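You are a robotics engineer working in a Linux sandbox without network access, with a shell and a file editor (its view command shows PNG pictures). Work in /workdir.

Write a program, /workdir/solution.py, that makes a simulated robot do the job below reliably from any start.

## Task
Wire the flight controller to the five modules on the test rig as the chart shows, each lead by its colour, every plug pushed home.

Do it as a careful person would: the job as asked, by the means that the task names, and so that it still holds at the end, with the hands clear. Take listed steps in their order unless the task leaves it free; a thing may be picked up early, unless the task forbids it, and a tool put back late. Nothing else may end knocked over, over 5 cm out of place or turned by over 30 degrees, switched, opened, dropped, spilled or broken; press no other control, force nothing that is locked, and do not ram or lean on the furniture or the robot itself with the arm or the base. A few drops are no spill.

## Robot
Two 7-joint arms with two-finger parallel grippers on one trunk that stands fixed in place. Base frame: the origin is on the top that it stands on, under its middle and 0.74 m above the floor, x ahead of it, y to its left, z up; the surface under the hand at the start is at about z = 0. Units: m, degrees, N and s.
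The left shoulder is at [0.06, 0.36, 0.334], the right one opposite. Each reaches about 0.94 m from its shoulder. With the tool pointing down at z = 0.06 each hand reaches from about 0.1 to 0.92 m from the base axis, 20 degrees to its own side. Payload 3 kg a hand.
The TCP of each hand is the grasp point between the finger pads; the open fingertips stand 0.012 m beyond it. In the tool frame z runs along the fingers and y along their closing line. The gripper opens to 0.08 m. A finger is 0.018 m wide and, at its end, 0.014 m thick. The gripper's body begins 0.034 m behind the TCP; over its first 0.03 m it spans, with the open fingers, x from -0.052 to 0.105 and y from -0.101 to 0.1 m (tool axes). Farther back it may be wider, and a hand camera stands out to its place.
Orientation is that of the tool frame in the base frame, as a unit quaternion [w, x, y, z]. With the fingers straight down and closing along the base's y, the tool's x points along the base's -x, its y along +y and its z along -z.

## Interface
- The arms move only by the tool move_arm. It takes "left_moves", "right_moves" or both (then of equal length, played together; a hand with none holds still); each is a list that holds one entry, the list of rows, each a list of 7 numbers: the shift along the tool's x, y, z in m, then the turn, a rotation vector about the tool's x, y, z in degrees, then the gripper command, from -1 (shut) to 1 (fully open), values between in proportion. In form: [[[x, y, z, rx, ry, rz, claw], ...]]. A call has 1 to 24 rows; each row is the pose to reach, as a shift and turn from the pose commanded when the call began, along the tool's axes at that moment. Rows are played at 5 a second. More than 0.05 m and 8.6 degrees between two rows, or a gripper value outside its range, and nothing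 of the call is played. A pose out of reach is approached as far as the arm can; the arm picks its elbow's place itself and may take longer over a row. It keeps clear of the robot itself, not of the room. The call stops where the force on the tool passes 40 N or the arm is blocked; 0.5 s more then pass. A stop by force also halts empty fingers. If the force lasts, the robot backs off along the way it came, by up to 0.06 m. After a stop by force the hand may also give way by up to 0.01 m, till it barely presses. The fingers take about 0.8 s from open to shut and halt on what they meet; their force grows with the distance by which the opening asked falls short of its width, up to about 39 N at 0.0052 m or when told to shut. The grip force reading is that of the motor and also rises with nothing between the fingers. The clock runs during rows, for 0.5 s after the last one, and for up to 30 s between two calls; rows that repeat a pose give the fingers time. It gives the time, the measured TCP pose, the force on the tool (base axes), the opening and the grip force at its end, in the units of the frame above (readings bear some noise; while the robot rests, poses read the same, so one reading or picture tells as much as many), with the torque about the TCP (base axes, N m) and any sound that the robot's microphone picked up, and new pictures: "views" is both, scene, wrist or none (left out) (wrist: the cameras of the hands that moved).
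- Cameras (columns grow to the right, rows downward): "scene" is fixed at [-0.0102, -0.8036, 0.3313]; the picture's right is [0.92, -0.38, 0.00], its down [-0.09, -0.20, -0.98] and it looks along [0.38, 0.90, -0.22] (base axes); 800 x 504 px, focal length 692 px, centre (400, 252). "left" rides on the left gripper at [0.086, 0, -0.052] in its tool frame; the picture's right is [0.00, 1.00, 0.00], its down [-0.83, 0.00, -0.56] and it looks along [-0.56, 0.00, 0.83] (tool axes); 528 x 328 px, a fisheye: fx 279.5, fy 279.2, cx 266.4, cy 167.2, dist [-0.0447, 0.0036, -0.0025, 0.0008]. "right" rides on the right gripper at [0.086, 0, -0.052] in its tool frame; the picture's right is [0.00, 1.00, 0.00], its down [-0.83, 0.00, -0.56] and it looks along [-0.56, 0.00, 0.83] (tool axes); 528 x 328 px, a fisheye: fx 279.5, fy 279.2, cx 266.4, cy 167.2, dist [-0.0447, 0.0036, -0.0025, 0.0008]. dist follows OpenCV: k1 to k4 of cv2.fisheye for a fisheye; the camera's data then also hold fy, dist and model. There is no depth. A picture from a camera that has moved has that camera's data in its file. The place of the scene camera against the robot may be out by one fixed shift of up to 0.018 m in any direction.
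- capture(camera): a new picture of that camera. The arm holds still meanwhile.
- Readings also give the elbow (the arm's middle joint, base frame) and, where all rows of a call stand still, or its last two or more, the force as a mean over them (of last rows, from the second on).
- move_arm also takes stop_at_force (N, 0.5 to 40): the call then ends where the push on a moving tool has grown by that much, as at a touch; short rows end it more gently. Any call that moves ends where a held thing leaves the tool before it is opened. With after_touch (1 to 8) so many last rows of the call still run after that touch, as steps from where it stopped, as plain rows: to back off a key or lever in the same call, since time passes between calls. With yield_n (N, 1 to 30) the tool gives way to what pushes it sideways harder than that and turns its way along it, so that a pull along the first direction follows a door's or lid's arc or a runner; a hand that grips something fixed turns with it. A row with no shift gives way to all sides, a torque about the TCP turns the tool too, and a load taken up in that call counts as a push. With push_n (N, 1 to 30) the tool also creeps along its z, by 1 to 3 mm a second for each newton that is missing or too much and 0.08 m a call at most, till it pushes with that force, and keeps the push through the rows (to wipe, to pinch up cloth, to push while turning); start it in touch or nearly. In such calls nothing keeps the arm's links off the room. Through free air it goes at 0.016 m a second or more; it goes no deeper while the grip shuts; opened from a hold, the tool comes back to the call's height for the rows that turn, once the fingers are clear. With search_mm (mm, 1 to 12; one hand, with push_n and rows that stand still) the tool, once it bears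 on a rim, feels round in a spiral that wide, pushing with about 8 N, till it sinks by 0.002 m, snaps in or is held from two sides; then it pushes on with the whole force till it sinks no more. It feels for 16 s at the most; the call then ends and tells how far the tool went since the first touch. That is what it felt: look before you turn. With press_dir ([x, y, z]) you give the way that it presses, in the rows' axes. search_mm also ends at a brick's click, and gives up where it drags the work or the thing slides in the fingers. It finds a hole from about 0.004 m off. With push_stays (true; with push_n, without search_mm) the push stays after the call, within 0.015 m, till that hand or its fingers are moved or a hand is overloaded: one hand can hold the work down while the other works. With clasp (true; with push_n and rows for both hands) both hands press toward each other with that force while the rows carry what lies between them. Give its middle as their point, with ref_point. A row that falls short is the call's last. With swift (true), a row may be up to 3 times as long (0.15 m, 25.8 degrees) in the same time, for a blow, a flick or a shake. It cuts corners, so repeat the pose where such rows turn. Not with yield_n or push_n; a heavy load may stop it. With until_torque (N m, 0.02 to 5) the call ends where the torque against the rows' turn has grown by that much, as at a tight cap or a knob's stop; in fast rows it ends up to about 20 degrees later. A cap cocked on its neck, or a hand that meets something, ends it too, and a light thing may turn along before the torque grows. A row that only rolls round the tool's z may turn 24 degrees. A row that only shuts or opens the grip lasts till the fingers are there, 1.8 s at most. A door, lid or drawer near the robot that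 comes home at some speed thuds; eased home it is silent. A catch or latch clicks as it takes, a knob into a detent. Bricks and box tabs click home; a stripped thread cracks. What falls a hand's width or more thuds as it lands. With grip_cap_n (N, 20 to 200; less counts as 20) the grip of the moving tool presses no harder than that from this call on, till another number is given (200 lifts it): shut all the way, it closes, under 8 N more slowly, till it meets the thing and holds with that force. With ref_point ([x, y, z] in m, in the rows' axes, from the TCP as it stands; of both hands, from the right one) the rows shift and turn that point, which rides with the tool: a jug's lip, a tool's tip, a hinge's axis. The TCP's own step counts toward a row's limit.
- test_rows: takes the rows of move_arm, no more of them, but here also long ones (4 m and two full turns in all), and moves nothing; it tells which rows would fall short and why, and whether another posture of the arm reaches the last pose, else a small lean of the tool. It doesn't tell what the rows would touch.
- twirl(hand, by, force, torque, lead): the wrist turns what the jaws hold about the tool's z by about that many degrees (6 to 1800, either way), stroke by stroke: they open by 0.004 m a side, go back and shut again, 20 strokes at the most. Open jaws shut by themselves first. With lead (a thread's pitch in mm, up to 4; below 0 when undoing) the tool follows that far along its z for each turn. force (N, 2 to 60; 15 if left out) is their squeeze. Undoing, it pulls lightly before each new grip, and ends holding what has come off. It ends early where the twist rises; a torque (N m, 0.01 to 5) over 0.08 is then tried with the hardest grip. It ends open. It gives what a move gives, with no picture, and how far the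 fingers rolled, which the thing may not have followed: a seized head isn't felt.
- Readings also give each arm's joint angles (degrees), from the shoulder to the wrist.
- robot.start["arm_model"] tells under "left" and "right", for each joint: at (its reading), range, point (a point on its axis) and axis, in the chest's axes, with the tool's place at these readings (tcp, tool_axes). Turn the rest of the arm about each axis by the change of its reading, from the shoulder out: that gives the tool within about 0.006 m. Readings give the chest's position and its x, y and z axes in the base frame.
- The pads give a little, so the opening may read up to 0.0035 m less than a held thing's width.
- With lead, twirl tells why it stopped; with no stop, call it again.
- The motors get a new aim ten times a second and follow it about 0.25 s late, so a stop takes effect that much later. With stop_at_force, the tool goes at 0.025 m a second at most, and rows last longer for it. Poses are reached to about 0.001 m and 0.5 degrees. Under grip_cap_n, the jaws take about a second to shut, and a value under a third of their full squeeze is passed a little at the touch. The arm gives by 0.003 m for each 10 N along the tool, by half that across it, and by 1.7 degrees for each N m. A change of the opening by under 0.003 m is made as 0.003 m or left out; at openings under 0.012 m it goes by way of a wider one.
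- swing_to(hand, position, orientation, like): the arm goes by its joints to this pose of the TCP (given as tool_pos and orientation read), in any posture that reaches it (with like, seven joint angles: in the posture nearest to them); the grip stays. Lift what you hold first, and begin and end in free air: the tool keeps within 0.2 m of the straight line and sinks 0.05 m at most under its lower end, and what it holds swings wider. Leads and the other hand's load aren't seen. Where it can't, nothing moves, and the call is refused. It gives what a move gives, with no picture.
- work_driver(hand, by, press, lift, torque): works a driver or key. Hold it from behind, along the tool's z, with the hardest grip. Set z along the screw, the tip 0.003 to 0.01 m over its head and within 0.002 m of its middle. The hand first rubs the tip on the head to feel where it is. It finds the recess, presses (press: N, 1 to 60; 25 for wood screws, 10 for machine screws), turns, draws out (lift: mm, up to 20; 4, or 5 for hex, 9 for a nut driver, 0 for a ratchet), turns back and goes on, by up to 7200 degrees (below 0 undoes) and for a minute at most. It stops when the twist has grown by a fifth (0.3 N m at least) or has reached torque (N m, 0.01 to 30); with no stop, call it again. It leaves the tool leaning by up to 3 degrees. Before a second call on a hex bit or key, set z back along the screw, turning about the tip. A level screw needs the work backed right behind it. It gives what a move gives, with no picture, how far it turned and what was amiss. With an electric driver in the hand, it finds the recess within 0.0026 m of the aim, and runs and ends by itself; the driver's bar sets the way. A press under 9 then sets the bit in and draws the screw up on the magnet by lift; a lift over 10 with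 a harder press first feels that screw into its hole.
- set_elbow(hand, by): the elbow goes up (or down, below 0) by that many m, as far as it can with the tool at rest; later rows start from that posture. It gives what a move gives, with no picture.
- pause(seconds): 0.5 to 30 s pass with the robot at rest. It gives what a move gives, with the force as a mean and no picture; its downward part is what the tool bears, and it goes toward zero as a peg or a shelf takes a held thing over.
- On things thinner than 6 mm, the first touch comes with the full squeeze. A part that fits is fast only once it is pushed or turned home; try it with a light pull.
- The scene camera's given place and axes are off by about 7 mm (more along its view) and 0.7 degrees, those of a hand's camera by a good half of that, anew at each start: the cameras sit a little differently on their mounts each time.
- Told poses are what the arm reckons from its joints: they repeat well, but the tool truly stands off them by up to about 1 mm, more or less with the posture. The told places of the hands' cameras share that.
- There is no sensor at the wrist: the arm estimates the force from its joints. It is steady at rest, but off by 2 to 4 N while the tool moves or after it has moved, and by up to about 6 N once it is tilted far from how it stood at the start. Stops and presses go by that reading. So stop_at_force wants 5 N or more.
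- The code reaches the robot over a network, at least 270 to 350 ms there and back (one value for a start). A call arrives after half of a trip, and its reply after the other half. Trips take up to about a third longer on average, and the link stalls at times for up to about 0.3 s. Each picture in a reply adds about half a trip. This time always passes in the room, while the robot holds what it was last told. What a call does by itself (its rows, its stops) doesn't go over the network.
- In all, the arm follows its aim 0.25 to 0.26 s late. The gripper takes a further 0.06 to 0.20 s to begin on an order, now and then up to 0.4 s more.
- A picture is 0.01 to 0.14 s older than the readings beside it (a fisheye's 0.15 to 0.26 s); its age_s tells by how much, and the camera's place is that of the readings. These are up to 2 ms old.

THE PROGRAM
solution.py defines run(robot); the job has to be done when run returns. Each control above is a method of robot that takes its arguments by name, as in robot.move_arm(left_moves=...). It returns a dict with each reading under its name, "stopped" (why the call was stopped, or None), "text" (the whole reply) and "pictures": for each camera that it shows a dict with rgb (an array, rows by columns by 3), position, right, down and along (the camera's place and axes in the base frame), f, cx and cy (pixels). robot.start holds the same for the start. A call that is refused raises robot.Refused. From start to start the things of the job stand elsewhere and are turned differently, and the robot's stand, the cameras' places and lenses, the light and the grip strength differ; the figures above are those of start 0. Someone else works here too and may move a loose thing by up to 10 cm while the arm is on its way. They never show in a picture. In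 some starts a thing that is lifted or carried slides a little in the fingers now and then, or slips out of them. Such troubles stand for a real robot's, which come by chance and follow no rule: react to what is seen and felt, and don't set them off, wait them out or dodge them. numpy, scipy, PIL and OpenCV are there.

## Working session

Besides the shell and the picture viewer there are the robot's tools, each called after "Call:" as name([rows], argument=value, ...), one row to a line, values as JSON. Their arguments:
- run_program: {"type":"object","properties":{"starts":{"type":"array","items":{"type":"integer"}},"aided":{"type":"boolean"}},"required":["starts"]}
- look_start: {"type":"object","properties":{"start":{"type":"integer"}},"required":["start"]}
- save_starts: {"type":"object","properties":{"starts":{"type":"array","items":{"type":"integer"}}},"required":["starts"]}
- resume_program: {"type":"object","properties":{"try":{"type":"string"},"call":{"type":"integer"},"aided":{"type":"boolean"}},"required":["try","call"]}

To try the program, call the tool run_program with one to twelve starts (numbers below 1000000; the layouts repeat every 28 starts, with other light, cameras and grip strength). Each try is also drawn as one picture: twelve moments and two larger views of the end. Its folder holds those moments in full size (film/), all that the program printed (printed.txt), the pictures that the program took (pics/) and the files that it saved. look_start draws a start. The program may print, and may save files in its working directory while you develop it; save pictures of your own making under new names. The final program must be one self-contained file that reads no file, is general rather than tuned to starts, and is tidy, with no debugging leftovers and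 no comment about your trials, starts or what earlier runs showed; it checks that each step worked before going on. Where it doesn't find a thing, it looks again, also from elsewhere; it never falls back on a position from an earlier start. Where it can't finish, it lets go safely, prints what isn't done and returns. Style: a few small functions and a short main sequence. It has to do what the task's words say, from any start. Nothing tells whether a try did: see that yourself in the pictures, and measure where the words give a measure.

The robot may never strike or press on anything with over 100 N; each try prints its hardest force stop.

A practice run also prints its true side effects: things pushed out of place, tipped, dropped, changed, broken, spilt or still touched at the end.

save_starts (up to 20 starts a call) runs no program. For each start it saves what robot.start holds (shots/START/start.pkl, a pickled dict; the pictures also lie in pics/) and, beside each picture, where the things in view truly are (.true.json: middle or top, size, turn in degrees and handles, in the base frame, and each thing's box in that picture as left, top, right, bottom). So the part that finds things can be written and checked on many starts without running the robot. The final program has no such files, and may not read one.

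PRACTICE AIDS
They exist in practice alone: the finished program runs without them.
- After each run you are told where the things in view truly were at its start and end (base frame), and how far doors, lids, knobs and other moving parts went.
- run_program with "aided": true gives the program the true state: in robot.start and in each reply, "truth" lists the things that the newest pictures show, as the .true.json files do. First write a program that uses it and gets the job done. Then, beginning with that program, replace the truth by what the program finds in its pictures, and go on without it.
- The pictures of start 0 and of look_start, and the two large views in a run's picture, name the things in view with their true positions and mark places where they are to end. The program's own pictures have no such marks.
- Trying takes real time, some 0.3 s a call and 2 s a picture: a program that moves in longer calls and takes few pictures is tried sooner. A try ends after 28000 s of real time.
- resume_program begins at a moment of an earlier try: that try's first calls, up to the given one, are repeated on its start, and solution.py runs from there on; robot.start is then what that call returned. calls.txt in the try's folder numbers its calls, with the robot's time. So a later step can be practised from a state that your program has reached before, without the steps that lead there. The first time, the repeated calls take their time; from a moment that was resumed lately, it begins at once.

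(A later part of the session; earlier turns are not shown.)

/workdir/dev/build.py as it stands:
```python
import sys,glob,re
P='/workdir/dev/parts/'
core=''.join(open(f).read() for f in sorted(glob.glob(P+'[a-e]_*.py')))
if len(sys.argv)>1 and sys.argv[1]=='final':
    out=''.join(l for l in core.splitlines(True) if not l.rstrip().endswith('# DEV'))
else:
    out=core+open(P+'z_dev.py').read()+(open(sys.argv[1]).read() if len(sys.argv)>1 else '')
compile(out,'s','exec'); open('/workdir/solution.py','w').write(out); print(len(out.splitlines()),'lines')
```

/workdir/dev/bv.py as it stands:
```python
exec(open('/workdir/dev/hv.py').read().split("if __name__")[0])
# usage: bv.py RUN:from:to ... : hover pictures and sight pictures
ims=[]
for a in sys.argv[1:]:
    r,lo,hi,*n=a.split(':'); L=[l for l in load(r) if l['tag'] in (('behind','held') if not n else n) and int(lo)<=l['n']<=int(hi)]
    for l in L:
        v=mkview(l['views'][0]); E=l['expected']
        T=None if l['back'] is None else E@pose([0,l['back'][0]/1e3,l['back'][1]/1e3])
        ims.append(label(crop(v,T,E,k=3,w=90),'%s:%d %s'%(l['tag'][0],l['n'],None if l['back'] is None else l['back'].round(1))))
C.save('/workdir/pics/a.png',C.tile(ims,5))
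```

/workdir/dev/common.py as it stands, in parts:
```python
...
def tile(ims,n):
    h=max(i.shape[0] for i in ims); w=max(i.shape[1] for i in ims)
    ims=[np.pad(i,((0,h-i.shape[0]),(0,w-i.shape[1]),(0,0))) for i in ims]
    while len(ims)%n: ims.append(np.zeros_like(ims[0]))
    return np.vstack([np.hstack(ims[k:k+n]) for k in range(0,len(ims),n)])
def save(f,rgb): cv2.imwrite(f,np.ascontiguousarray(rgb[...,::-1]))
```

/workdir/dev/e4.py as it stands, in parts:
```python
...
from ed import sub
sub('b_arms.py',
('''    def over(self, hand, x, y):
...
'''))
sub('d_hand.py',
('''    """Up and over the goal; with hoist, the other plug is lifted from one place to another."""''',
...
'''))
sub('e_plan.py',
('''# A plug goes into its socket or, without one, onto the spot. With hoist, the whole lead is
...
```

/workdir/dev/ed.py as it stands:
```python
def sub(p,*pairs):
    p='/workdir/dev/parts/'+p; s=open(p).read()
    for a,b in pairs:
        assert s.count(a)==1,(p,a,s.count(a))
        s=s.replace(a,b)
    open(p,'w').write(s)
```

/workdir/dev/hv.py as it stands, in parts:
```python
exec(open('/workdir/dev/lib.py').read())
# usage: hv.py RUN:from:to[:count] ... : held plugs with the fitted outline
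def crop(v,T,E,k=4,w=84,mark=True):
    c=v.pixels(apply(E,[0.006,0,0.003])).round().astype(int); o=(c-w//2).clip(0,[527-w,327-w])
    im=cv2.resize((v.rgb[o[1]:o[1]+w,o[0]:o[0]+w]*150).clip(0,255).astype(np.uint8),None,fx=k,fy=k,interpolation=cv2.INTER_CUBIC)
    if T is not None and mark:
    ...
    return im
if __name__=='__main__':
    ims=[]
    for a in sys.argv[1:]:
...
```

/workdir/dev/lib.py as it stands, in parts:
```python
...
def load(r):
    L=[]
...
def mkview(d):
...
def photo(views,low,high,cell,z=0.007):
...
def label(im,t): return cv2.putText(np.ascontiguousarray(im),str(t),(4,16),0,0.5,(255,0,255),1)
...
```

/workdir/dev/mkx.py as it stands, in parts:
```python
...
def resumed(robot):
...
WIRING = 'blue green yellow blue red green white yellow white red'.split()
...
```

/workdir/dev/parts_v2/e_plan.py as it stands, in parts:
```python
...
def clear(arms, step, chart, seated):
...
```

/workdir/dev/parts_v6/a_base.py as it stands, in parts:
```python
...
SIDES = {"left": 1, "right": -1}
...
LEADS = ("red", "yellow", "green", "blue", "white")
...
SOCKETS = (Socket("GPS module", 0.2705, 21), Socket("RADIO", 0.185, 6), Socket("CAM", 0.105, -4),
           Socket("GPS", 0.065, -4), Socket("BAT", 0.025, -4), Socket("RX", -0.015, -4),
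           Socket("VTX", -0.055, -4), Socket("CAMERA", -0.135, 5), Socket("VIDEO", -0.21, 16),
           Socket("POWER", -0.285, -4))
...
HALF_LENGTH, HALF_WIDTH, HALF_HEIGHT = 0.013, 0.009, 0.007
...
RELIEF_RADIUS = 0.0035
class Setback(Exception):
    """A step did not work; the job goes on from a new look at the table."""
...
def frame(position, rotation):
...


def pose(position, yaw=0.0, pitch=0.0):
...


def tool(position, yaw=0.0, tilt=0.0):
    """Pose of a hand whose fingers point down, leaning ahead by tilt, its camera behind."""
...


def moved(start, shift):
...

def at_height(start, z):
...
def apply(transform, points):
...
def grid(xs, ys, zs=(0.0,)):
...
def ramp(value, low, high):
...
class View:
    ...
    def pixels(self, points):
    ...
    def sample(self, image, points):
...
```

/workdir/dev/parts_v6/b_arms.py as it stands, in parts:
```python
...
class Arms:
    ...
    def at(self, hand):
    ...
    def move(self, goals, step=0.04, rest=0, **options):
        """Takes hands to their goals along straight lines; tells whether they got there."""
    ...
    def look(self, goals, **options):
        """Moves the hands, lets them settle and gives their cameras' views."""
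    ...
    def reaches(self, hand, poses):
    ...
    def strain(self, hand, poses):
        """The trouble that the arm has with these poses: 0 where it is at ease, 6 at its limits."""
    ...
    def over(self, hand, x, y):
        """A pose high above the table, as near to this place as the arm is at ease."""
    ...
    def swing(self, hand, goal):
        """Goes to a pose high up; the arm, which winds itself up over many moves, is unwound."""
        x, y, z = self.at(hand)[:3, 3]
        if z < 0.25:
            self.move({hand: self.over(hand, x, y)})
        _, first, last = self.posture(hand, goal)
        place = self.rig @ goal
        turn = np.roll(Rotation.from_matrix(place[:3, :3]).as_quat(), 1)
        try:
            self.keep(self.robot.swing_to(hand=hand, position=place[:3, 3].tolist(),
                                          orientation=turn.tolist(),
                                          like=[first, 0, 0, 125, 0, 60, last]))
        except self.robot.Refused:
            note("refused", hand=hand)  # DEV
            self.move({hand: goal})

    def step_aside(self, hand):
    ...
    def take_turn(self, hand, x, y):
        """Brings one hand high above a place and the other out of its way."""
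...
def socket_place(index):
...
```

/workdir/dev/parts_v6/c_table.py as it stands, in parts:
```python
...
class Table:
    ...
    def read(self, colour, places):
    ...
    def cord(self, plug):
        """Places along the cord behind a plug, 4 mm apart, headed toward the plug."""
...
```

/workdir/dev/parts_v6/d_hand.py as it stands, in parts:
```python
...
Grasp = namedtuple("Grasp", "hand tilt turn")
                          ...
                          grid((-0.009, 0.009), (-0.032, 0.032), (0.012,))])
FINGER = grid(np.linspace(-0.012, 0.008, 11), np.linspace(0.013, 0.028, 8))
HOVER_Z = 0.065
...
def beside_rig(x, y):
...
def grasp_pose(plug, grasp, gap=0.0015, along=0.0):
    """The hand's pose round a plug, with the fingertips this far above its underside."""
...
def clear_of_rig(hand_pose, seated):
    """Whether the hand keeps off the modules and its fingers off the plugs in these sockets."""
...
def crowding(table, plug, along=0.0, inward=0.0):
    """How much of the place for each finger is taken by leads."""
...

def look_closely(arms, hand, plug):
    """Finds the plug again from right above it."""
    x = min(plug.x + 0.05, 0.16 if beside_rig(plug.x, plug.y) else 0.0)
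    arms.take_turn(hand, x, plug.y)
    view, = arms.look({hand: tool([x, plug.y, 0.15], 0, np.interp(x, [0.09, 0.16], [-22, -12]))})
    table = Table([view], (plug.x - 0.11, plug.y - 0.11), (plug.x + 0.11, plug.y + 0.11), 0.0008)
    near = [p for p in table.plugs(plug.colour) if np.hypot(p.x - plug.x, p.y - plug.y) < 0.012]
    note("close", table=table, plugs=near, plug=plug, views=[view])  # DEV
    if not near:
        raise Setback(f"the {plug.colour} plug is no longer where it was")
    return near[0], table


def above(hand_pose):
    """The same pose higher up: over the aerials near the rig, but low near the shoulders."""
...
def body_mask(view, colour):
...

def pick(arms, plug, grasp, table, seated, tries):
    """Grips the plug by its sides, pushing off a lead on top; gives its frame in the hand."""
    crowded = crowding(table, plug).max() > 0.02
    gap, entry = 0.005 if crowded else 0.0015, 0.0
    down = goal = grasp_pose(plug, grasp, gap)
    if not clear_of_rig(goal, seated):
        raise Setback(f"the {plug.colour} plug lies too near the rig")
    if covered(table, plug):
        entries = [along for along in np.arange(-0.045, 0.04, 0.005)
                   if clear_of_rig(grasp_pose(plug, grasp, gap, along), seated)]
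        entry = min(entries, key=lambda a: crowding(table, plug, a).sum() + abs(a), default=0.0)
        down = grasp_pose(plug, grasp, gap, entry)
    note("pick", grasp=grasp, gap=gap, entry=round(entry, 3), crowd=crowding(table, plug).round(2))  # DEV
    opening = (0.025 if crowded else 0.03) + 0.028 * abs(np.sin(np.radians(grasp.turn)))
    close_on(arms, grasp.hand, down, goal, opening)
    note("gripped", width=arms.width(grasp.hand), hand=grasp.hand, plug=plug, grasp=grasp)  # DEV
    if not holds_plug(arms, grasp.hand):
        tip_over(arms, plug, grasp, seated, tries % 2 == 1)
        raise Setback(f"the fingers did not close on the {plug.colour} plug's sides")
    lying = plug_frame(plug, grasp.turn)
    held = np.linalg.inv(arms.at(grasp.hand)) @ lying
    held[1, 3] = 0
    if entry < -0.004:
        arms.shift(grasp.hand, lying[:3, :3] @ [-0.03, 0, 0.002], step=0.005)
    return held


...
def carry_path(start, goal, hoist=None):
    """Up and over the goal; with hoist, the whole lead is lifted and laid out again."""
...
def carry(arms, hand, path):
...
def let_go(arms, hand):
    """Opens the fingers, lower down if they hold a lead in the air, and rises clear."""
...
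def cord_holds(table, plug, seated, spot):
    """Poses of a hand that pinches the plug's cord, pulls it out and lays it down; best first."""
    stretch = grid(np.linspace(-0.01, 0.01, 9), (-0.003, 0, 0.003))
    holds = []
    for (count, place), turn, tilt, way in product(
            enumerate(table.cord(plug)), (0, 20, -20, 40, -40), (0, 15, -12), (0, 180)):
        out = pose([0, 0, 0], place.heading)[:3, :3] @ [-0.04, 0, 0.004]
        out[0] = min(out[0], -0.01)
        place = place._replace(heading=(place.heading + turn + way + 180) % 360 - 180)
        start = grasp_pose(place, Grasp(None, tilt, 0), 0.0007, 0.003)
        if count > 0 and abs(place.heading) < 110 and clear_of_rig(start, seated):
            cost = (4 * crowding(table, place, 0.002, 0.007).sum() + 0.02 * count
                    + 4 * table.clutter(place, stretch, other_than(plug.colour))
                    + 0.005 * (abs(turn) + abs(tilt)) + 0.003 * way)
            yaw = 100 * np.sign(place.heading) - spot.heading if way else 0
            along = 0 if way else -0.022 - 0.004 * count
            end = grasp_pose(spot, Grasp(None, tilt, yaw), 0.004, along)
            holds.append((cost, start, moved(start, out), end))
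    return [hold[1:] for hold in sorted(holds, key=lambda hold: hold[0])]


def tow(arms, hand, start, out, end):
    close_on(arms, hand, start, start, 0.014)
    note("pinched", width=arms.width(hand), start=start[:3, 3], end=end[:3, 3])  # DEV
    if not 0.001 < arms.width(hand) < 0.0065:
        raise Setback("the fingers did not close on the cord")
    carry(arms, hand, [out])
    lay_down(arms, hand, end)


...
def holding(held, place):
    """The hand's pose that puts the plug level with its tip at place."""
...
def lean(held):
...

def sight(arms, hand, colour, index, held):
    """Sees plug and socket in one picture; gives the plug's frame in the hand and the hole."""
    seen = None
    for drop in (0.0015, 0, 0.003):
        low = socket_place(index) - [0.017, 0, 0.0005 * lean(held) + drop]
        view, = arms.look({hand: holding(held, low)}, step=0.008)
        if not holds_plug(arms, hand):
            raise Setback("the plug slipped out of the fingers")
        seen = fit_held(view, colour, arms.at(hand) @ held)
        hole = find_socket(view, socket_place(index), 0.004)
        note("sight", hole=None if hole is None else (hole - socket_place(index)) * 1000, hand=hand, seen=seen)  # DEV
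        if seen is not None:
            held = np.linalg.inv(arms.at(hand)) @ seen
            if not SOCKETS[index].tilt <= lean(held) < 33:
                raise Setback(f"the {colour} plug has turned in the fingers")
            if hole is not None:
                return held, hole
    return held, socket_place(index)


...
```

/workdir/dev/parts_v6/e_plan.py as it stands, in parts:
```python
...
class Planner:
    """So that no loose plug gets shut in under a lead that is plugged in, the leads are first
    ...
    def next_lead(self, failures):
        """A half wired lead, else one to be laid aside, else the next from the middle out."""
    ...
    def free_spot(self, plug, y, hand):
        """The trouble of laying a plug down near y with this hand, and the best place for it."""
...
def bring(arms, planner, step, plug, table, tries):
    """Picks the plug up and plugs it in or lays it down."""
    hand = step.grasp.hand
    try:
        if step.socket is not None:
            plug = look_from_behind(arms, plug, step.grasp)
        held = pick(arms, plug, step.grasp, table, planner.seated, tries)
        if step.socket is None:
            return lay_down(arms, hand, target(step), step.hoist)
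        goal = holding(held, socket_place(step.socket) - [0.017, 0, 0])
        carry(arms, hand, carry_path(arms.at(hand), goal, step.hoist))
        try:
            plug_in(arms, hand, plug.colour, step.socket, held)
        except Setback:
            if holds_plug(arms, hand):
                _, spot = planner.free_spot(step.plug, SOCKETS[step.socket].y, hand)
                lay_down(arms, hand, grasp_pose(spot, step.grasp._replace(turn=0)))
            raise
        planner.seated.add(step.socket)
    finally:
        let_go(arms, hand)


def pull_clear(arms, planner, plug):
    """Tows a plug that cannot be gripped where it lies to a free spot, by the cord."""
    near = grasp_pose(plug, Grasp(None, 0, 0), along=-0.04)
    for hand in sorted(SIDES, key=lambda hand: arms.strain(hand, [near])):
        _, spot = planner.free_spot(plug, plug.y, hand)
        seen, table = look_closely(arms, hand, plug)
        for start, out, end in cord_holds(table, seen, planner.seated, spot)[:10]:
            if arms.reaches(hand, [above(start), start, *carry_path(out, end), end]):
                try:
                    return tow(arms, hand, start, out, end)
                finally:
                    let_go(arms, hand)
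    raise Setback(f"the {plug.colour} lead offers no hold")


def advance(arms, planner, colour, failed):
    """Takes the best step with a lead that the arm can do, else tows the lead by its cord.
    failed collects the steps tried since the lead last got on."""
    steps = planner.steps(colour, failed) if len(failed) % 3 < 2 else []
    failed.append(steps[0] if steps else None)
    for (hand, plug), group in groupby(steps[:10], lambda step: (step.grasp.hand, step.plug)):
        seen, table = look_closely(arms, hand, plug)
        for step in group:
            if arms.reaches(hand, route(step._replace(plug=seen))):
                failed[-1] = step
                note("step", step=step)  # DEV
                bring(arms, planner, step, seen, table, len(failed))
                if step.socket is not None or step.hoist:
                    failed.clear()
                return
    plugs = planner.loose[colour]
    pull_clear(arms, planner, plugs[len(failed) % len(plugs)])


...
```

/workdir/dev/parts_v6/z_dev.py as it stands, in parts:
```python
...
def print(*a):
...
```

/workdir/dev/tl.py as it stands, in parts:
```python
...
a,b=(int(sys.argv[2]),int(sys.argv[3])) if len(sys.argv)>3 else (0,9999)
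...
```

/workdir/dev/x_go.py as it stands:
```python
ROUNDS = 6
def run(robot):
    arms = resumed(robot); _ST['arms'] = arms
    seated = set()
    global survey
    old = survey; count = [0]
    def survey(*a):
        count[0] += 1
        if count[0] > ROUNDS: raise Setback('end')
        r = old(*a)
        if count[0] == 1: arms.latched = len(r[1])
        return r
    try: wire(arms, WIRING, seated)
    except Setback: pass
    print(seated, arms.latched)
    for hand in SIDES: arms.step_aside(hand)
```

```bash
cd /workdir && ls runs/027_start142 | head; for a in 138:95:110 159:160:205 143:125:156 147:65:80 147:140:205 150:60:130; do IFS=: read s f t <<< $a; echo == $s; python3 dev/tl.py 027_start$s $f $t | cut -c1-250; done; awk '$1>=262 && $1<=277' runs/027_start142/notes.txt | cut -c1-100
```

```text
calls.txt
film
film.png
log.pkl
notes.txt
pics
printed.txt
solution.py
== 138
95 .......... L0 $1.7 r(-100,118,-5) L/4/0 >130,440 ^-170,410 !f [103>-103,117,14 short10 F0,1,0] => something was in the way of the fi
== 159
 heard: thud
167 .......... L0 $2.6 y(-16,-457,-104) R/12/0 2 ^-110,-135 b4.65 crowd[0.07 0.66] !f [177>-15,-455,21 short9 F0,-1,1] => something was in the way of the fi
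186 .......... L0 $3.9 y(-16,-458,-102) R/0/0 2 ^-110,-135 b4.05 crowd[0.13 0.58] !f [196>-19,-455,19 short11 F0,0,2] => something was in the way of the fi
205 .......... L0
== 143
125 .......... L0 $1.9 y(-104,-115,26) L/4/0 >130,510 ^-170,480 crowd[0.47 0] !f [133>-106,-117,17 short8 F0,-2,2] => something was in the way of the fi
142 .......... L0 $3.7 y(-102,-115,25) L/-10/0 >130,510 ^-170,480 crowd[0.49 0] !f [150>-104,-116,18 short9 F-1,-2,0] => something was in the way of the fi
== 147
65 .......... L0 $1.5 y(-94,-94,0) R/-20/0 >130,-510 ^-170,-480 !f [73>-91,-94,15 short9 F1,0,0] => something was in the way of the fi
== 147
142 .......... L0 $7.9 w(-135,57,-84) L/4/0 >130,510 ^-170,480 crowd[0.57 0.13] !f [150>-133,64,17 short12 F-2,0,0] => something was in the way of the fi
159 .......... L0 $7 r(-75,97,28) R/4/-12 >130,-560 ^-170,-530
189 .......... L0 $7 w(-168,12,-45) L/25/0 8 ^-95,45 crowd[0.74 0] !f [199>-171,13,19 short9 F1,2,2] => something was in the way of the fi
== 150
65 .......... L0 $3.3 g(-86,-280,-38) R/-10/12 >130,-440 ^-170,-410 => the green plug lies too near the r
77 .......... L0 $4.9 g(-84,-281,-38) R/-10/25 >130,-440 ^-170,-410 !!40N g22.4 => the fingers did not close on the g
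99 .......... L0 !reach(e arm is stretched) [102>-101,-361,150 short66 F-2,-1,1] => the green lead offers no hold. tests-20
263 held back:[0.15 0.9] pitch:-1 edge:0.707 colour:yellow
263 sight hole:None J:16 30 24 132 -49 21 83
264 held back:[-0 0] pitch:0.4 edge:0.693 colour:yellow
264 sight hole:None J:17 29 22 132 -51 20 86
265 held back:[0.15 -0.3] pitch:6.39e-13 edge:0.64 colour:yellow
265 sight hole:None J:18 30 22 132 -51 20 85
269 push depth:2.17 force:[-2.9 -0.695 0.1] snap:False
270 push depth:3.06 force:[-6.8 -1.39 1.1] snap:False
271 push depth:4.13 force:[-11.3 -1.18 -0.7] snap:False
272 push depth:7.24 force:[-9.1 -0.284 1.1] snap:True
274 relax force:[-6.9 0.312 -1.7]
275 relax force:[-2.1 1.9 -1]
```

```bash
cd /workdir && for r in 021 025 027; do echo $r; cat runs/${r}_*/notes.txt | grep PRINT | sed 's/.*PRINT //; s/\(red\|green\|blue\|white\|yellow\)/X/' | sort | uniq -c | sort -rn; done; cat dev/cv.py; python3 dev/cv.py 027_start138:98 027_start147:68 027_start147:145 027_start147:192 027_start143:128 027_start159:170 027_start150:80 027_start150:68
```

```text
021
     12 All five leads are plugged in.
     11 Trying again: the fingers did not close on the X plug's sides.
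      9 Trying again: something was in the way of the fingers.
      1 Trying again: the lead slipped out of the fingers.
025
     20 Trying again: the fingers did not close on the X plug's sides.
     13 Trying again: the X plug has turned in the fingers.
     10 All five leads are plugged in.
      6 Trying again: the hand did not get to where the lead goes.
      5 Trying again: the X plug did not go into POWER.
      3 Trying again: the plug has slid back in the fingers.
      3 Trying again: something was in the way of the fingers.
      1 Trying again: the lead slipped out of the fingers.
      1 Trying again: the X plug did not go into VTX.
      1 Not plugged in: VIDEO.
      1 Not plugged in: POWER.
027
     23 Trying again: the X plug lies too near the rig.
     12 All five leads are plugged in.
      9 Trying again: something was in the way of the fingers.
      5 Trying again: the fingers did not close on the X plug's sides.
      4 Trying again: the fingers did not close on the cord.
      3 Trying again: the hand did not get to where the lead goes.
      1 Trying again: the plug has slid back in the fingers.
      1 Trying again: the X plug is no longer where it was.
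      1 Trying again: the X plug has turned in the fingers.
      1 Trying again: the X lead offers no hold.
exec(open('/workdir/dev/lib.py').read())
# usage: cv.py RUN:n ... : the close view before call n, with the fingers' places
ims=[]
for a in sys.argv[1:]:
    r,n=a.split(':'); L=[l for l in load(r) if l['n']<=int(n)]
    l=[l for l in L if l['tag']=='close'][-1]; V=[mkview(v) for v in l['views']]
    p=Plug(*l['plug']); lo,hi,c=(p.x-.05,p.y-.05),(p.x+.05,p.y+.05),0.0003; T=Table(V,lo,hi,c)
    ims.append(label(outline(photo(V,lo,hi,c),T,[Plug(*q) for q in l['plugs']]),a[4:]))
C.save('/workdir/pics/a.png',C.tile(ims,4))
```

View /workdir/pics/a.png

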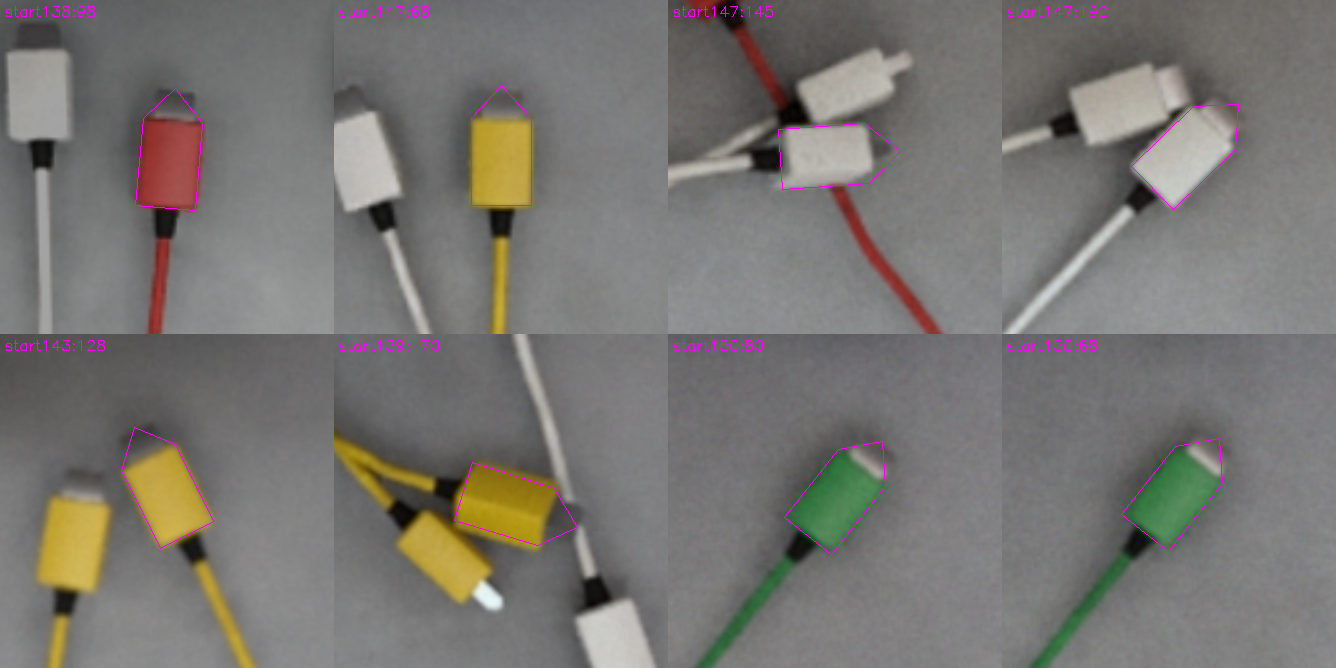

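```bash
cd /workdir && awk '$1>=80 && $1<=93' runs/027_start150/notes.txt | cut -c1-200; grep -h "limit at" runs/027_start159/notes.txt | cut -c1-120;  python3 dev/tl.py 027_start159 400 480 | cut -c1-400; cat > /tmp/v.py <<'E'
exec(open('/workdir/dev/lib.py').read())
ims=[]
for r in ('027_start142','027_start148','025_start126'):
    l=[l for l in load(r) if l['tag']=='survey'][-1]; V=[mkview(v) for v in l['views']]
    ims.append(label(photo(V,(-.075,-.31),(.02,.3),0.00045,0.043)[::-1,::-1],r))
C.save('/workdir/pics/a.png',np.vstack(ims))
E
python3 /tmp/v.py
```

```text
 80 close plugs:(g(-85,-281,-38 s1.38)) plug:g(-84,-281,-38 s1.33)
 81 step step:g(-84,-281,-38 s1.33) right/-10/25 >130,-440 ^-170,-410
 81 pick grasp:right/-10/25 gap:0.0015 entry:0 crowd:[0 0]
 86    ! move_arm stopped in row 1 (right hand): the force on the tool passed its limit at 40 N (the readings are from after the stop); the commanded pose is now the measured one []
 86 gripped width:0.0224 plug:g(-85,-281,-38 s1.38) grasp:right/-10/25 J:2 16 3 160 12 12 7
 93 PRINT Trying again: the fingers did not close on the green plug's sides.
459    ! move_arm stopped in row 1 (right hand): the force on the tool passed its limit at 40 N (the readings are from a
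 SNAP2/-13.9
414 .##..#.#.. L4 $11.2 w(-58,-490,-167) R/0/25 6 ^-95,-270 !reach(s at the shoulder)) [429>-92,-255,480 short132 F0,-1,0] !reach(s at the shoulder)) [430>-92,-255,420 short144 F-1,-1,0] !reach(s at the shoulder)) [431>-72,-147,360 short260 F-1,-1,0] !reach(s at the shoulder)) [432>-58,-73,290 short358 F-1,0,0] !reach(s at the shoulder)) [433>-55,-55,160 short454 F-1,0,0] !reach(s at the shoulder)
448 .##..#.#.. L4 $12.7 w(-18,-405,-90) R/0/12 6 ^-95,-270 b6.75 !!40N held(0.15,-2.85,1.8) nohole nohole nohole SNAP6/-11.2
```

View /workdir/pics/a.png

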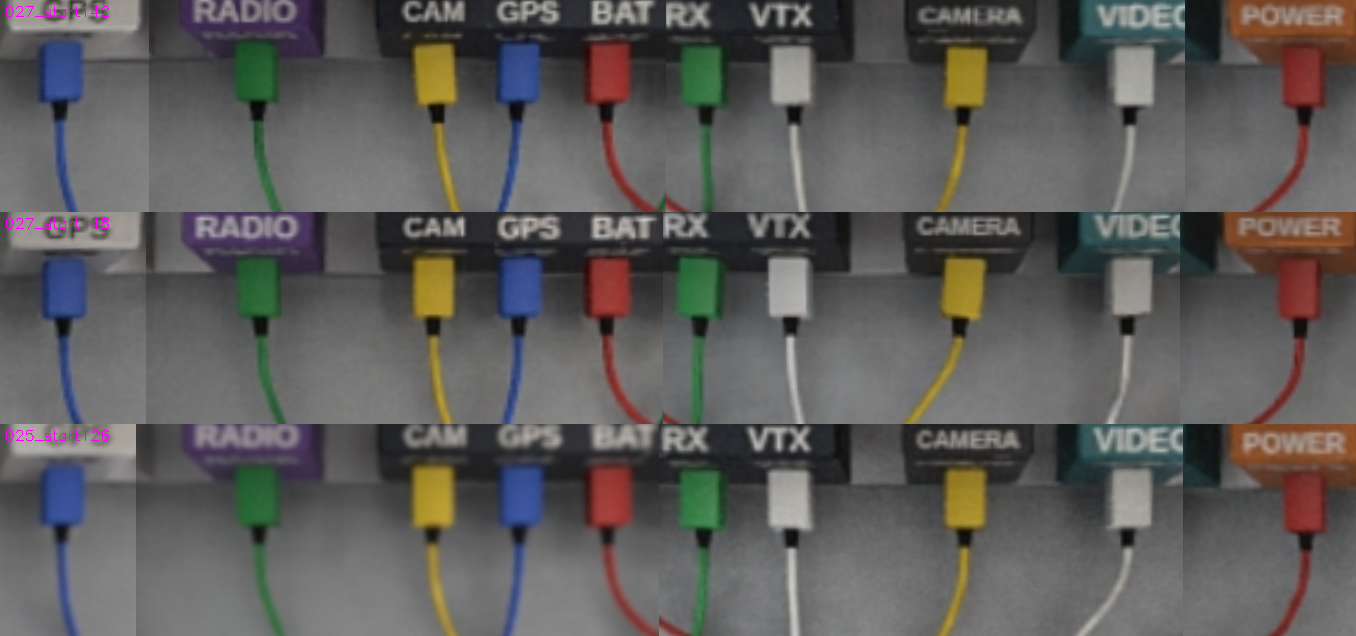

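```bash
cd /workdir && python3 dev/tl.py 027_start159 0 420 | cut -c1-200; grep options runs/027_start159/notes.txt | awk '$1>=160 && $1<=414' | sed 's/ s[0-9.]*)/)/g; s/.*loose://' | cut -c1-200
```

```text
35 .......... L0 $1.6 b(-72,297,26) L/-10/-25 >130,440 ^-170,410
65 .......... L0 $1.2 g(-85,-272,6) R/-20/0 >130,-440 ^-170,-410 => the green plug lies too near the r
77 .......... L0 $2.9 g(-84,-272,6) R/-20/-5 >130,-440 ^-170,-410
107 .......... L0 $2.4 r(-100,105,-1) L/4/0 >130,510 ^-170,480
137 .......... L0 $1.1 y(-137,-72,1) R/-10/0 >130,-510 ^-170,-480 crowd[0.01 0] g18.4 heard: thud
167 .......... L0 $2.6 y(-16,-457,-104) R/12/0 2 ^-110,-135 b4.65 crowd[0.07 0.66] !f [177>-15,-455,21 short9 F0,-1,1] => something was in the way of the fi
186 .......... L0 $3.9 y(-16,-458,-102) R/0/0 2 ^-110,-135 b4.05 crowd[0.13 0.58] !f [196>-19,-455,19 short11 F0,0,2] => something was in the way of the fi
205 .......... L0 p3.2
230 .......... L0 $1.4 y(-92,-593,83) R/12/0 2 ^-110,-135 b13.5 crowd[0 0.17] g0.0 => the fingers did not close on the y
254 .......... L0 $0.5 y(-62,-619,-47) R/12/0 2 ^-110,-135 nohole nohole nohole SNAP6/-11.9
299 ..#....... L1 $1.6 y(-146,-179,-140) L/12/0 7 b-1.35 SNAP5/-8.7
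334 ..#....#.. L2 $0.3 g(135,-441,-24) R/12/0 1 ^-155,-15 b3.15 nohole nohole nohole SNAP7/-15.2
379 .##....#.. L3 $0.7 g(-159,-18,-62) L/12/0 5 SNAP5/-13.9
414 .##..#.#.. L4 $11.2 w(-58,-490,-167) R/0/25 6 ^-95,-270
(r(-200,514,139) r(132,512,32) y(-31,-440,-133) y(-16,-457,-104) g(-209,-444,-145) g(136,-440,-23) b(-206,445,145) b(136,441,25) w(-58,-491,-161) w(170,-443,111))
(r(-199,513,140) r(132,512,33) y(-33,-437,-137) y(-16,-458,-102) g(-208,-444,-144) g(135,-441,-24) b(-205,444,144) b(140,442,24) w(170,-445,111) w(-59,-492,-162))
(r(-200,514,140) r(133,512,31) y(-55,-614,-29) y(-92,-593,83) g(-210,-444,-145) g(135,-441,-24) b(-206,445,145) b(136,441,26) w(-57,-490,-166) w(169,-443,111))
(r(-199,513,139) r(132,512,32) y(-62,-619,-47) y(-86,-595,142) g(-208,-444,-144) g(135,-441,-24) b(-205,444,144) b(139,442,25) w(169,-445,112) w(-58,-490,-166))
(r(-200,514,139) r(133,512,31) y(-146,-179,-140) g(-209,-444,-145) g(135,-441,-24) b(-206,445,145) b(136,441,25) w(-58,-490,-167) w(169,-443,112))
(r(-200,514,140) r(132,512,31) g(-209,-444,-145) g(135,-441,-24) b(-205,444,146) b(136,441,26) w(-57,-490,-167) w(169,-443,113))
(r(-200,514,140) r(132,512,31) g(-159,-18,-62) b(-206,445,145) b(136,441,26) w(-58,-490,-168) w(162,-447,120))
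(r(-200,514,140) r(132,512,31) b(-206,445,145) b(136,441,26) w(-58,-490,-167) w(161,-446,121))
```

```bash
cd /workdir && cat > /tmp/e.py <<'E'
exec(open('dev/ed.py').read())
sub('b_arms.py',
('''        x, y, z = self.at(hand)[:3, 3]
        if z < 0.25:
            self.move({hand: self.over(hand, x, y)})
''','''        start = self.at(hand)
        high = self.over(hand, *start[:2, 3])
        for rise in (high, frame(high[:3, 3], start[:3, :3]), at_height(start, high[2, 3])):
            if self.at(hand)[2, 3] < 0.25:
                self.move({hand: rise})
'''))
sub('d_hand.py',
("np.linspace(0.013, 0.028, 8))","np.linspace(0.013, 0.031, 9))"),
('''def pick(arms, plug, grasp, table, seated, tries):
''','''def leaning_clear(plug, grasp, seated):
    """The grasp, leaning back as far as is needed to keep off the rig."""
    for extra in np.arange(0, 7 - plug.pitch, 2):
        leaning = grasp._replace(tilt=grasp.tilt + extra)
        if clear_of_rig(moved(grasp_pose(plug, leaning), [-0.004, 0, 0]), seated):
            return leaning
    raise Setback(f"the {plug.colour} plug lies too near the rig")


def pick(arms, plug, grasp, table, seated, tries):
'''),
('''    crowded = crowding(table, plug).max() > 0.02
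''','''    grasp = leaning_clear(plug, grasp, seated)
    crowded = crowding(table, plug).max() > 0.02
'''),
('''    if not clear_of_rig(goal, seated):
        raise Setback(f"the {plug.colour} plug lies too near the rig")
    if covered''','''    if covered'''),
('''    """Poses of a hand that pinches the plug's cord, pulls it out and lays it down; best first."""
''','''    """Ways to pinch the plug's cord, pull it out and lay it down: the trouble and the poses."""
'''),
('''(-0.003, 0, 0.003))
    holds = []
''','''(-0.003, 0, 0.003))
'''),
('''            holds.append((cost, start, moved(start, out), end))
    return [hold[1:] for hold in sorted(holds, key=lambda hold: hold[0])]
''','''            pulled = moved(start, out)
            yield cost, [above(start), start, pulled, *carry_path(pulled, end), end]
'''),
('''def tow(arms, hand, start, out, end):
''','''def tow(arms, hand, poses):
    _, start, pulled, *_, end = poses
'''),
("    carry(arms, hand, [out])\n","    carry(arms, hand, [pulled])\n"),
('''def sight(arms, hand, colour, index, held):
''','''def check_lean(held, colour, index):
    if not SOCKETS[index].tilt <= lean(held) < 33:
        raise Setback(f"the {colour} plug sits at a bad angle in the fingers")


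def sight(arms, hand, colour, index, held):
'''),
('''            if not SOCKETS[index].tilt <= lean(held) < 33:
                raise Setback(f"the {colour} plug has turned in the fingers")
''','''            check_lean(held, colour, index)
'''))
sub('e_plan.py',
('''        goal = holding(held, socket_place(step.socket) - [0.017, 0, 0])
        carry(arms, hand, carry_path(arms.at(hand), goal, step.hoist))
        try:
''','''        try:
            check_lean(held, plug.colour, step.socket)
            goal = holding(held, socket_place(step.socket) - [0.017, 0, 0])
            carry(arms, hand, carry_path(arms.at(hand), goal, step.hoist))
'''),
('''    near = grasp_pose(plug, Grasp(None, 0, 0), along=-0.04)
    for hand in sorted(SIDES, key=lambda hand: arms.strain(hand, [near])):
        _, spot = planner.free_spot(plug, plug.y, hand)
        seen, table = look_closely(arms, hand, plug)
        for start, out, end in cord_holds(table, seen, planner.seated, spot)[:10]:
            if arms.reaches(hand, [above(start), start, *carry_path(out, end), end]):
                try:
                    return tow(arms, hand, start, out, end)
                finally:
                    let_go(arms, hand)
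''','''    viewer = min(SIDES, key=lambda hand: arms.strain(hand, [viewpoint(plug)]))
    seen, table = look_closely(arms, viewer, plug)
    spots = {hand: planner.free_spot(plug, plug.y, hand)[1] for hand in SIDES}
    ways = [(cost + arms.strain(hand, poses), hand, poses) for hand in SIDES
            for cost, poses in cord_holds(table, seen, planner.seated, spots[hand])]
    for _, hand, poses in sorted(ways, key=lambda way: way[0])[:15]:
        arms.take_turn(hand, plug.x, plug.y)
        if arms.reaches(hand, poses):
            try:
                return tow(arms, hand, poses)
            finally:
                let_go(arms, hand)
'''),
('''    """Takes the best step with a lead that the arm can do, else tows the lead by its cord.
    failed collects the steps tried since the lead last got on."""
''','''    """Takes the best step with a lead that the arm can do; after two setbacks in a row it tows
    the lead by its cord. failed collects the steps tried since the lead last got on."""
'''),
('''                    failed.clear()
                return
''','''                    failed.clear()
                failed.extend([None] * (-len(failed) % 3))
                return
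'''))
sub('d_hand.py',
('''def look_closely(arms, hand, plug):
    """Finds the plug again from right above it."""
    x = min(plug.x + 0.05, 0.16 if beside_rig(plug.x, plug.y) else 0.0)
    arms.take_turn(hand, x, plug.y)
    view, = arms.look({hand: tool([x, plug.y, 0.15], 0, np.interp(x, [0.09, 0.16], [-22, -12]))})
''','''def viewpoint(plug):
    """The hand's pose that brings its camera right above the plug."""
    x = min(plug.x + 0.05, 0.16 if beside_rig(plug.x, plug.y) else 0.0)
    return tool([x, plug.y, 0.15], 0, np.interp(x, [0.09, 0.16], [-22, -12]))


def look_closely(arms, hand, plug):
    """Finds the plug again from nearby; gives it and the map of its surroundings."""
    arms.take_turn(hand, *viewpoint(plug)[:2, 3])
    view, = arms.look({hand: viewpoint(plug)})
'''))
E
python3 /tmp/e.py && python3 dev/mkx.py 027_start137 dev/x_go.py && awk 'length>100 && !/# DEV/' dev/parts/[a-e]*.py; grep -n "survey" runs/027_start137/notes.txt | awk '{print $1}' | tr '\n' ' '
```

```text
1351 lines
7: 14: 21: 28:125 35:155 42:185 61:229 82:268 100:311 106:325 124:361 142:404 146:413 152:427 156:446 162:460 168:474 172:493 178:507 184:521 188:540 194:554 203:577 215:600 247:634 256:651 261:675 284:721 290:735 295:754 300:778 322:817 340:860 348:884 366:919 388:959 
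```

```bash
cd /workdir && cat > dev/x_tow.py <<'E'
def run(robot):
    arms = resumed(robot); _ST['arms'] = arms
    for k in range(4):
        table, outs = survey(arms, WIRING, 0)
        arms.latched = len(outs)
        planner = Planner(arms, table, WIRING, set(outs))
        colour = planner.next_lead({c: [] for c in LEADS})
        try:
            if k in (0, 2): pull_clear(arms, planner, planner.loose[colour][0])
            else: advance(arms, planner, colour, [])
        except Setback as e: print(e)
    for hand in SIDES: arms.step_aside(hand)
E
sed -i 's/ROUNDS = 6/ROUNDS = 3/' dev/x_go.py; python3 dev/mkx.py 027_start137 dev/x_go.py
```

```text
1351 lines
```

Call:
resume_program(try="027_start137", call=413)

```text
start 137: the program ran to its end; ended at 1640 s after 144 calls; force stops 0; side effects: none; picture: runs/028_start137/film.png
truly, at the start (base frame, m): yellow lead middle [0.237, -0.244, 0.004]; yellow plug middle [0.36, -0.209, 0.007], turned -97.0 degrees; yellow plug middle [0.335, -0.312, 0.007], turned -96.0 degrees; blue lead middle [0.204, 0.178, 0.003]; blue plug middle [0.328, 0.174, 0.007], turned -117.0 degrees; blue plug middle [0.281, 0.081, 0.007], turned -117.0 degrees; red lead middle [0.27, -0.076, 0.003]; red plug middle [0.36, 0.007, 0.007], turned -70.0 degrees; red plug middle [0.393, -0.088, 0.007], turned -77.0 degrees; green lead middle [0.26, -0.343, 0.003]; green plug middle [0.382, -0.365, 0.007], turned -124.0 degrees; green plug middle [0.322, -0.45, 0.007], turned -124.0 degrees; white lead middle [0.265, -0.087, 0.004]; white plug middle [0.398, -0.038, 0.007], turned -88.0 degrees; white plug middle [0.352, -0.15, 0.007], turned -89.0 degrees; wiring chart middle [0.669, -0.1, 0.133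], turned -90.0 degrees
truly, at the end (base frame, m): yellow lead middle [0.356, -0.114, 0.015]; yellow plug middle [0.452, 0.005, 0.036], turned -89.0 degrees; yellow plug middle [0.452, -0.235, 0.036], turned -91.0 degrees; blue lead middle [0.428, 0.269, 0.004]; blue plug middle [0.262, 0.34, 0.007], turned 56.0 degrees; blue plug middle [0.597, 0.34, 0.009], turned -62.0 degrees; red lead middle [0.429, -0.473, 0.004]; red plug middle [0.6, -0.543, 0.009], turned -111.0 degrees; red plug middle [0.261, -0.538, 0.007], turned 126.0 degrees; green lead middle [0.35, -0.014, 0.014]; green plug middle [0.452, 0.085, 0.036], turned -89.0 degrees; green plug middle [0.452, -0.115, 0.036], turned -90.0 degrees; white lead middle [0.276, -0.266, 0.01]; white plug middle [0.201, -0.11, 0.011], turned -12.0 degrees; white plug middle [0.452, -0.31, 0.036], turned -91.0 degrees
[8] Trying again: the white plug is no longer where it was.
[116] Trying again: the white plug did not go into VTX.
[142] {1, 2, 5, 7, 8} 5
```

```bash
cd /workdir && python3 dev/tl.py 028_start137 | cut -c1-700; python3 dev/bv.py 028_start137:0:62; cp pics/a.png pics/b.png; python3 dev/cv.py 028_start137:8 028_start137:18 027_start137:430 027_start137:557; python3 -c "
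import cv2,numpy as np
a,b=cv2.imread('/workdir/pics/a.png'),cv2.imread('/workdir/pics/b.png'); w=max(a.shape[1],b.shape[1])
cv2.imwrite('/workdir/pics/a.png',np.vstack([np.pad(x,((0,0),(0,w-x.shape[1]),(0,0))) for x in (a,b)]))"
```

```text
5 .##..#.##. L0 $0.2 => the white plug is no longer where 
14 .##..#.##. L5 $2.1 w(-94,23,67) R/12/-25 6 b? crowd[0.19 0.18] e0.01 held(-1.2,8.85,-12.6) nohole held(-0.6,2.55,-0.4) !f feel-12.6 !f feel0.539 !f feel0.0982 !f feel-0.119 !f feel0.457 !f feel0.0204 held(3,0.9,-0.8) !f [112>-101,-35,15 short2 F0,0,2] => the white plug did not go into VTX
122 .##..#.##. L5 p5.6 => {1, 2, 5, 7, 8} 5
```

View /workdir/pics/a.png

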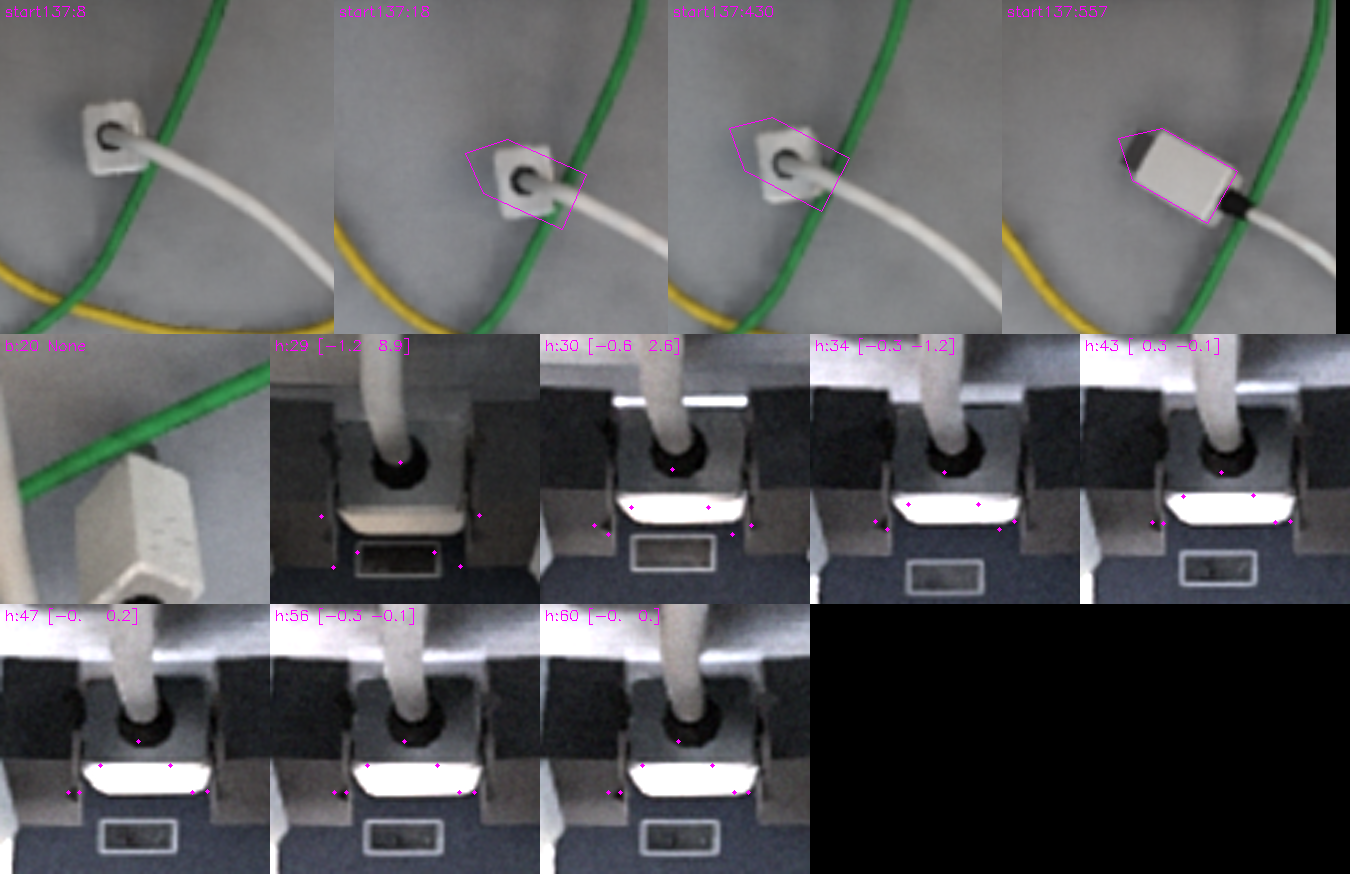

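```bash
cd /workdir && cat > dev/t11.py <<'E'
exec(open('/workdir/dev/hv.py').read().split("if __name__")[0])
import os
old=find_sleeve
def new(view, colour, expected, lowest, highest):
    value = np.log(view.rgb.max(2) + 0.1)
    arc = np.radians(np.linspace(-10, 190, 15))
    ring = np.stack([0 * arc, np.cos(arc), np.sin(arc)], 1)
    cell = 0.00015
    backs = grid((-HALF_LENGTH,), np.arange(-0.003, 0.003, cell), np.arange(lowest, highest, cell))
    def around(image, off):
        places = apply(expected, backs[:, None] + ring * (RELIEF_RADIUS + off))
        return view.sample(image, places).mean(1)
    darkness = around(value, 0.0012) - around(value, -0.0009)
    outline = around(value, 0.0005) - around(value, -0.0005)
    best = np.argmax(outline * ramp(darkness, 0, 0.7) * (0.5 + around(body_mask(view, colour), 0.0015)))
    return (backs[best] if darkness[best] >= 0.3 else None), darkness[best]
cache_='/tmp/held.pkl'
if not os.path.exists(cache_):
    D=[]
    for d in sorted(glob.glob('/workdir/runs/02[1578]_*')):
        seen=0
        for l in load(os.path.basename(d)):
            if l['tag']=='step': seen=0
            if l['tag'] in('held','behind'):
                seen+=1
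                if seen<=4: D.append((os.path.basename(d),{k:l[k] for k in('tag','n','views','expected','colour')}))
    pickle.dump(D,open(cache_,'wb'))
D=pickle.load(open(cache_,'rb')); ims=[]; diffs={}
for r,l in D:
    v=mkview(l['views'][0]); E=l['expected']; rg=(-.009,.009) if l['tag']=='held' else (-.003,.021)
    a=old(v,l['colour'],E,*rg); b,dk=new(v,l['colour'],E,*rg)
    if a is not None and b is not None: diffs.setdefault((l['tag'],l['colour']),[]).append([*(b-a)[1:]*1000,dk])
    if (a is None)!=(b is None) or a is not None and np.linalg.norm(a-b)>(0.0005 if l['tag']=='held' else 0.0015):
        im=crop(v,None,E@pose([-.012,0,0]),k=2,w=66); c=v.pixels(apply(E,[-.006,0,0.003])).round().astype(int); o=(c-33).clip(0,[527-66,327-66])
        for p,col in((a,(255,0,255)),(b,(0,255,255))):
            if p is not None: cv2.circle(im,tuple(((v.pixels(apply(E,p))-o+.5)*2-.5).round().astype(int).tolist()),2,col,-1)
        ims.append(label(im,'%s%s:%d %.1f'%(l['tag'][0],r[-3:],l['n'],dk)))
for k,d in sorted(diffs.items()): d=np.array(d); print(k,len(d),np.median(d,0),np.percentile(abs(d[:,:2]),95,0),np.percentile(d[:,2],[1,5]))
print(len(ims)); C.save('/workdir/pics/a.png',C.tile(ims[:50],10))
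E
python3 dev/t11.py
```

```text
('behind', 'blue') 25 [ 0.   -0.6   1.23] [0.15 0.9 ] [0.72 0.84]
('behind', 'green') 26 [ 0.   -0.45  1.23] [0.15 0.6 ] [0.56 0.67]
('behind', 'red') 36 [ 0.   -0.6   1.16] [0.15 0.97] [0.57 0.75]
('behind', 'white') 34 [ 0.   -0.53  1.63] [0.15 0.8 ] [0.31 0.9 ]
('behind', 'yellow') 28 [ 0.   -0.6   1.49] [0.25 0.85] [1.05 1.11]
('held', 'blue') 102 [ 0.   -0.15  1.5 ] [0.15 0.45] [1.19 1.3 ]
('held', 'green') 107 [ 0.   -0.15  1.37] [0.15 0.3 ] [1.09 1.18]
('held', 'red') 174 [ 0.   -0.15  1.43] [0.3 0.5] [0.39 0.45]
('held', 'white') 117 [ 0.   -0.15  1.75] [0.15 0.45] [0.87 1.28]
('held', 'yellow') 122 [ 0.   -0.15  1.73] [0.15 0.44] [1.45 1.5 ]
17
```

View /workdir/pics/a.png

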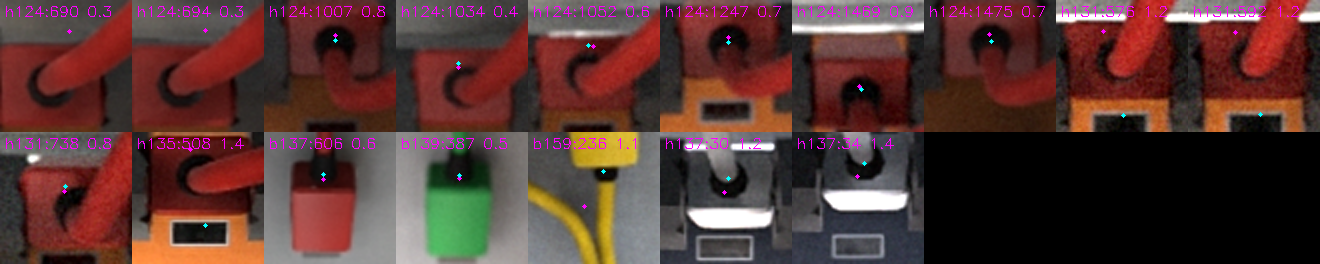

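```bash
cd /workdir && sed -i 's/(0.5 + around/(0.1 + around/; s/max(2) + 0.1)/max(2) + 0.2)/; s/ramp(darkness, 0, 0.7)/ramp(darkness, 0, 0.6)/; s/>= 0.3 else None), dark/>= 0.25 else None), dark/' dev/t11.py && python3 dev/t11.py
```

```text
('behind', 'blue') 25 [ 0.   -0.45  0.93] [0.15 0.72] [0.56 0.63]
('behind', 'green') 26 [ 0.   -0.3   0.93] [0.15 0.45] [0.42 0.49]
('behind', 'red') 36 [ 0.   -0.45  0.9 ] [0.15 0.75] [0.44 0.57]
('behind', 'white') 34 [ 0.   -0.45  1.31] [0.15 0.75] [0.27 0.72]
('behind', 'yellow') 28 [ 0.   -0.45  1.2 ] [0.15 0.75] [0.56 0.8 ]
('held', 'blue') 102 [ 0.   -0.15  1.18] [0.15 0.3 ] [0.95 1.01]
('held', 'green') 107 [ 0.   -0.15  1.02] [0.15 0.15] [0.81 0.91]
('held', 'red') 174 [ 0.   -0.15  1.13] [0.3 0.3] [0.33 0.37]
('held', 'white') 117 [ 0.   -0.15  1.39] [0.15 0.3 ] [0.73 1.  ]
('held', 'yellow') 122 [ 0.   -0.15  1.35] [0.15 0.3 ] [1.15 1.18]
12
```

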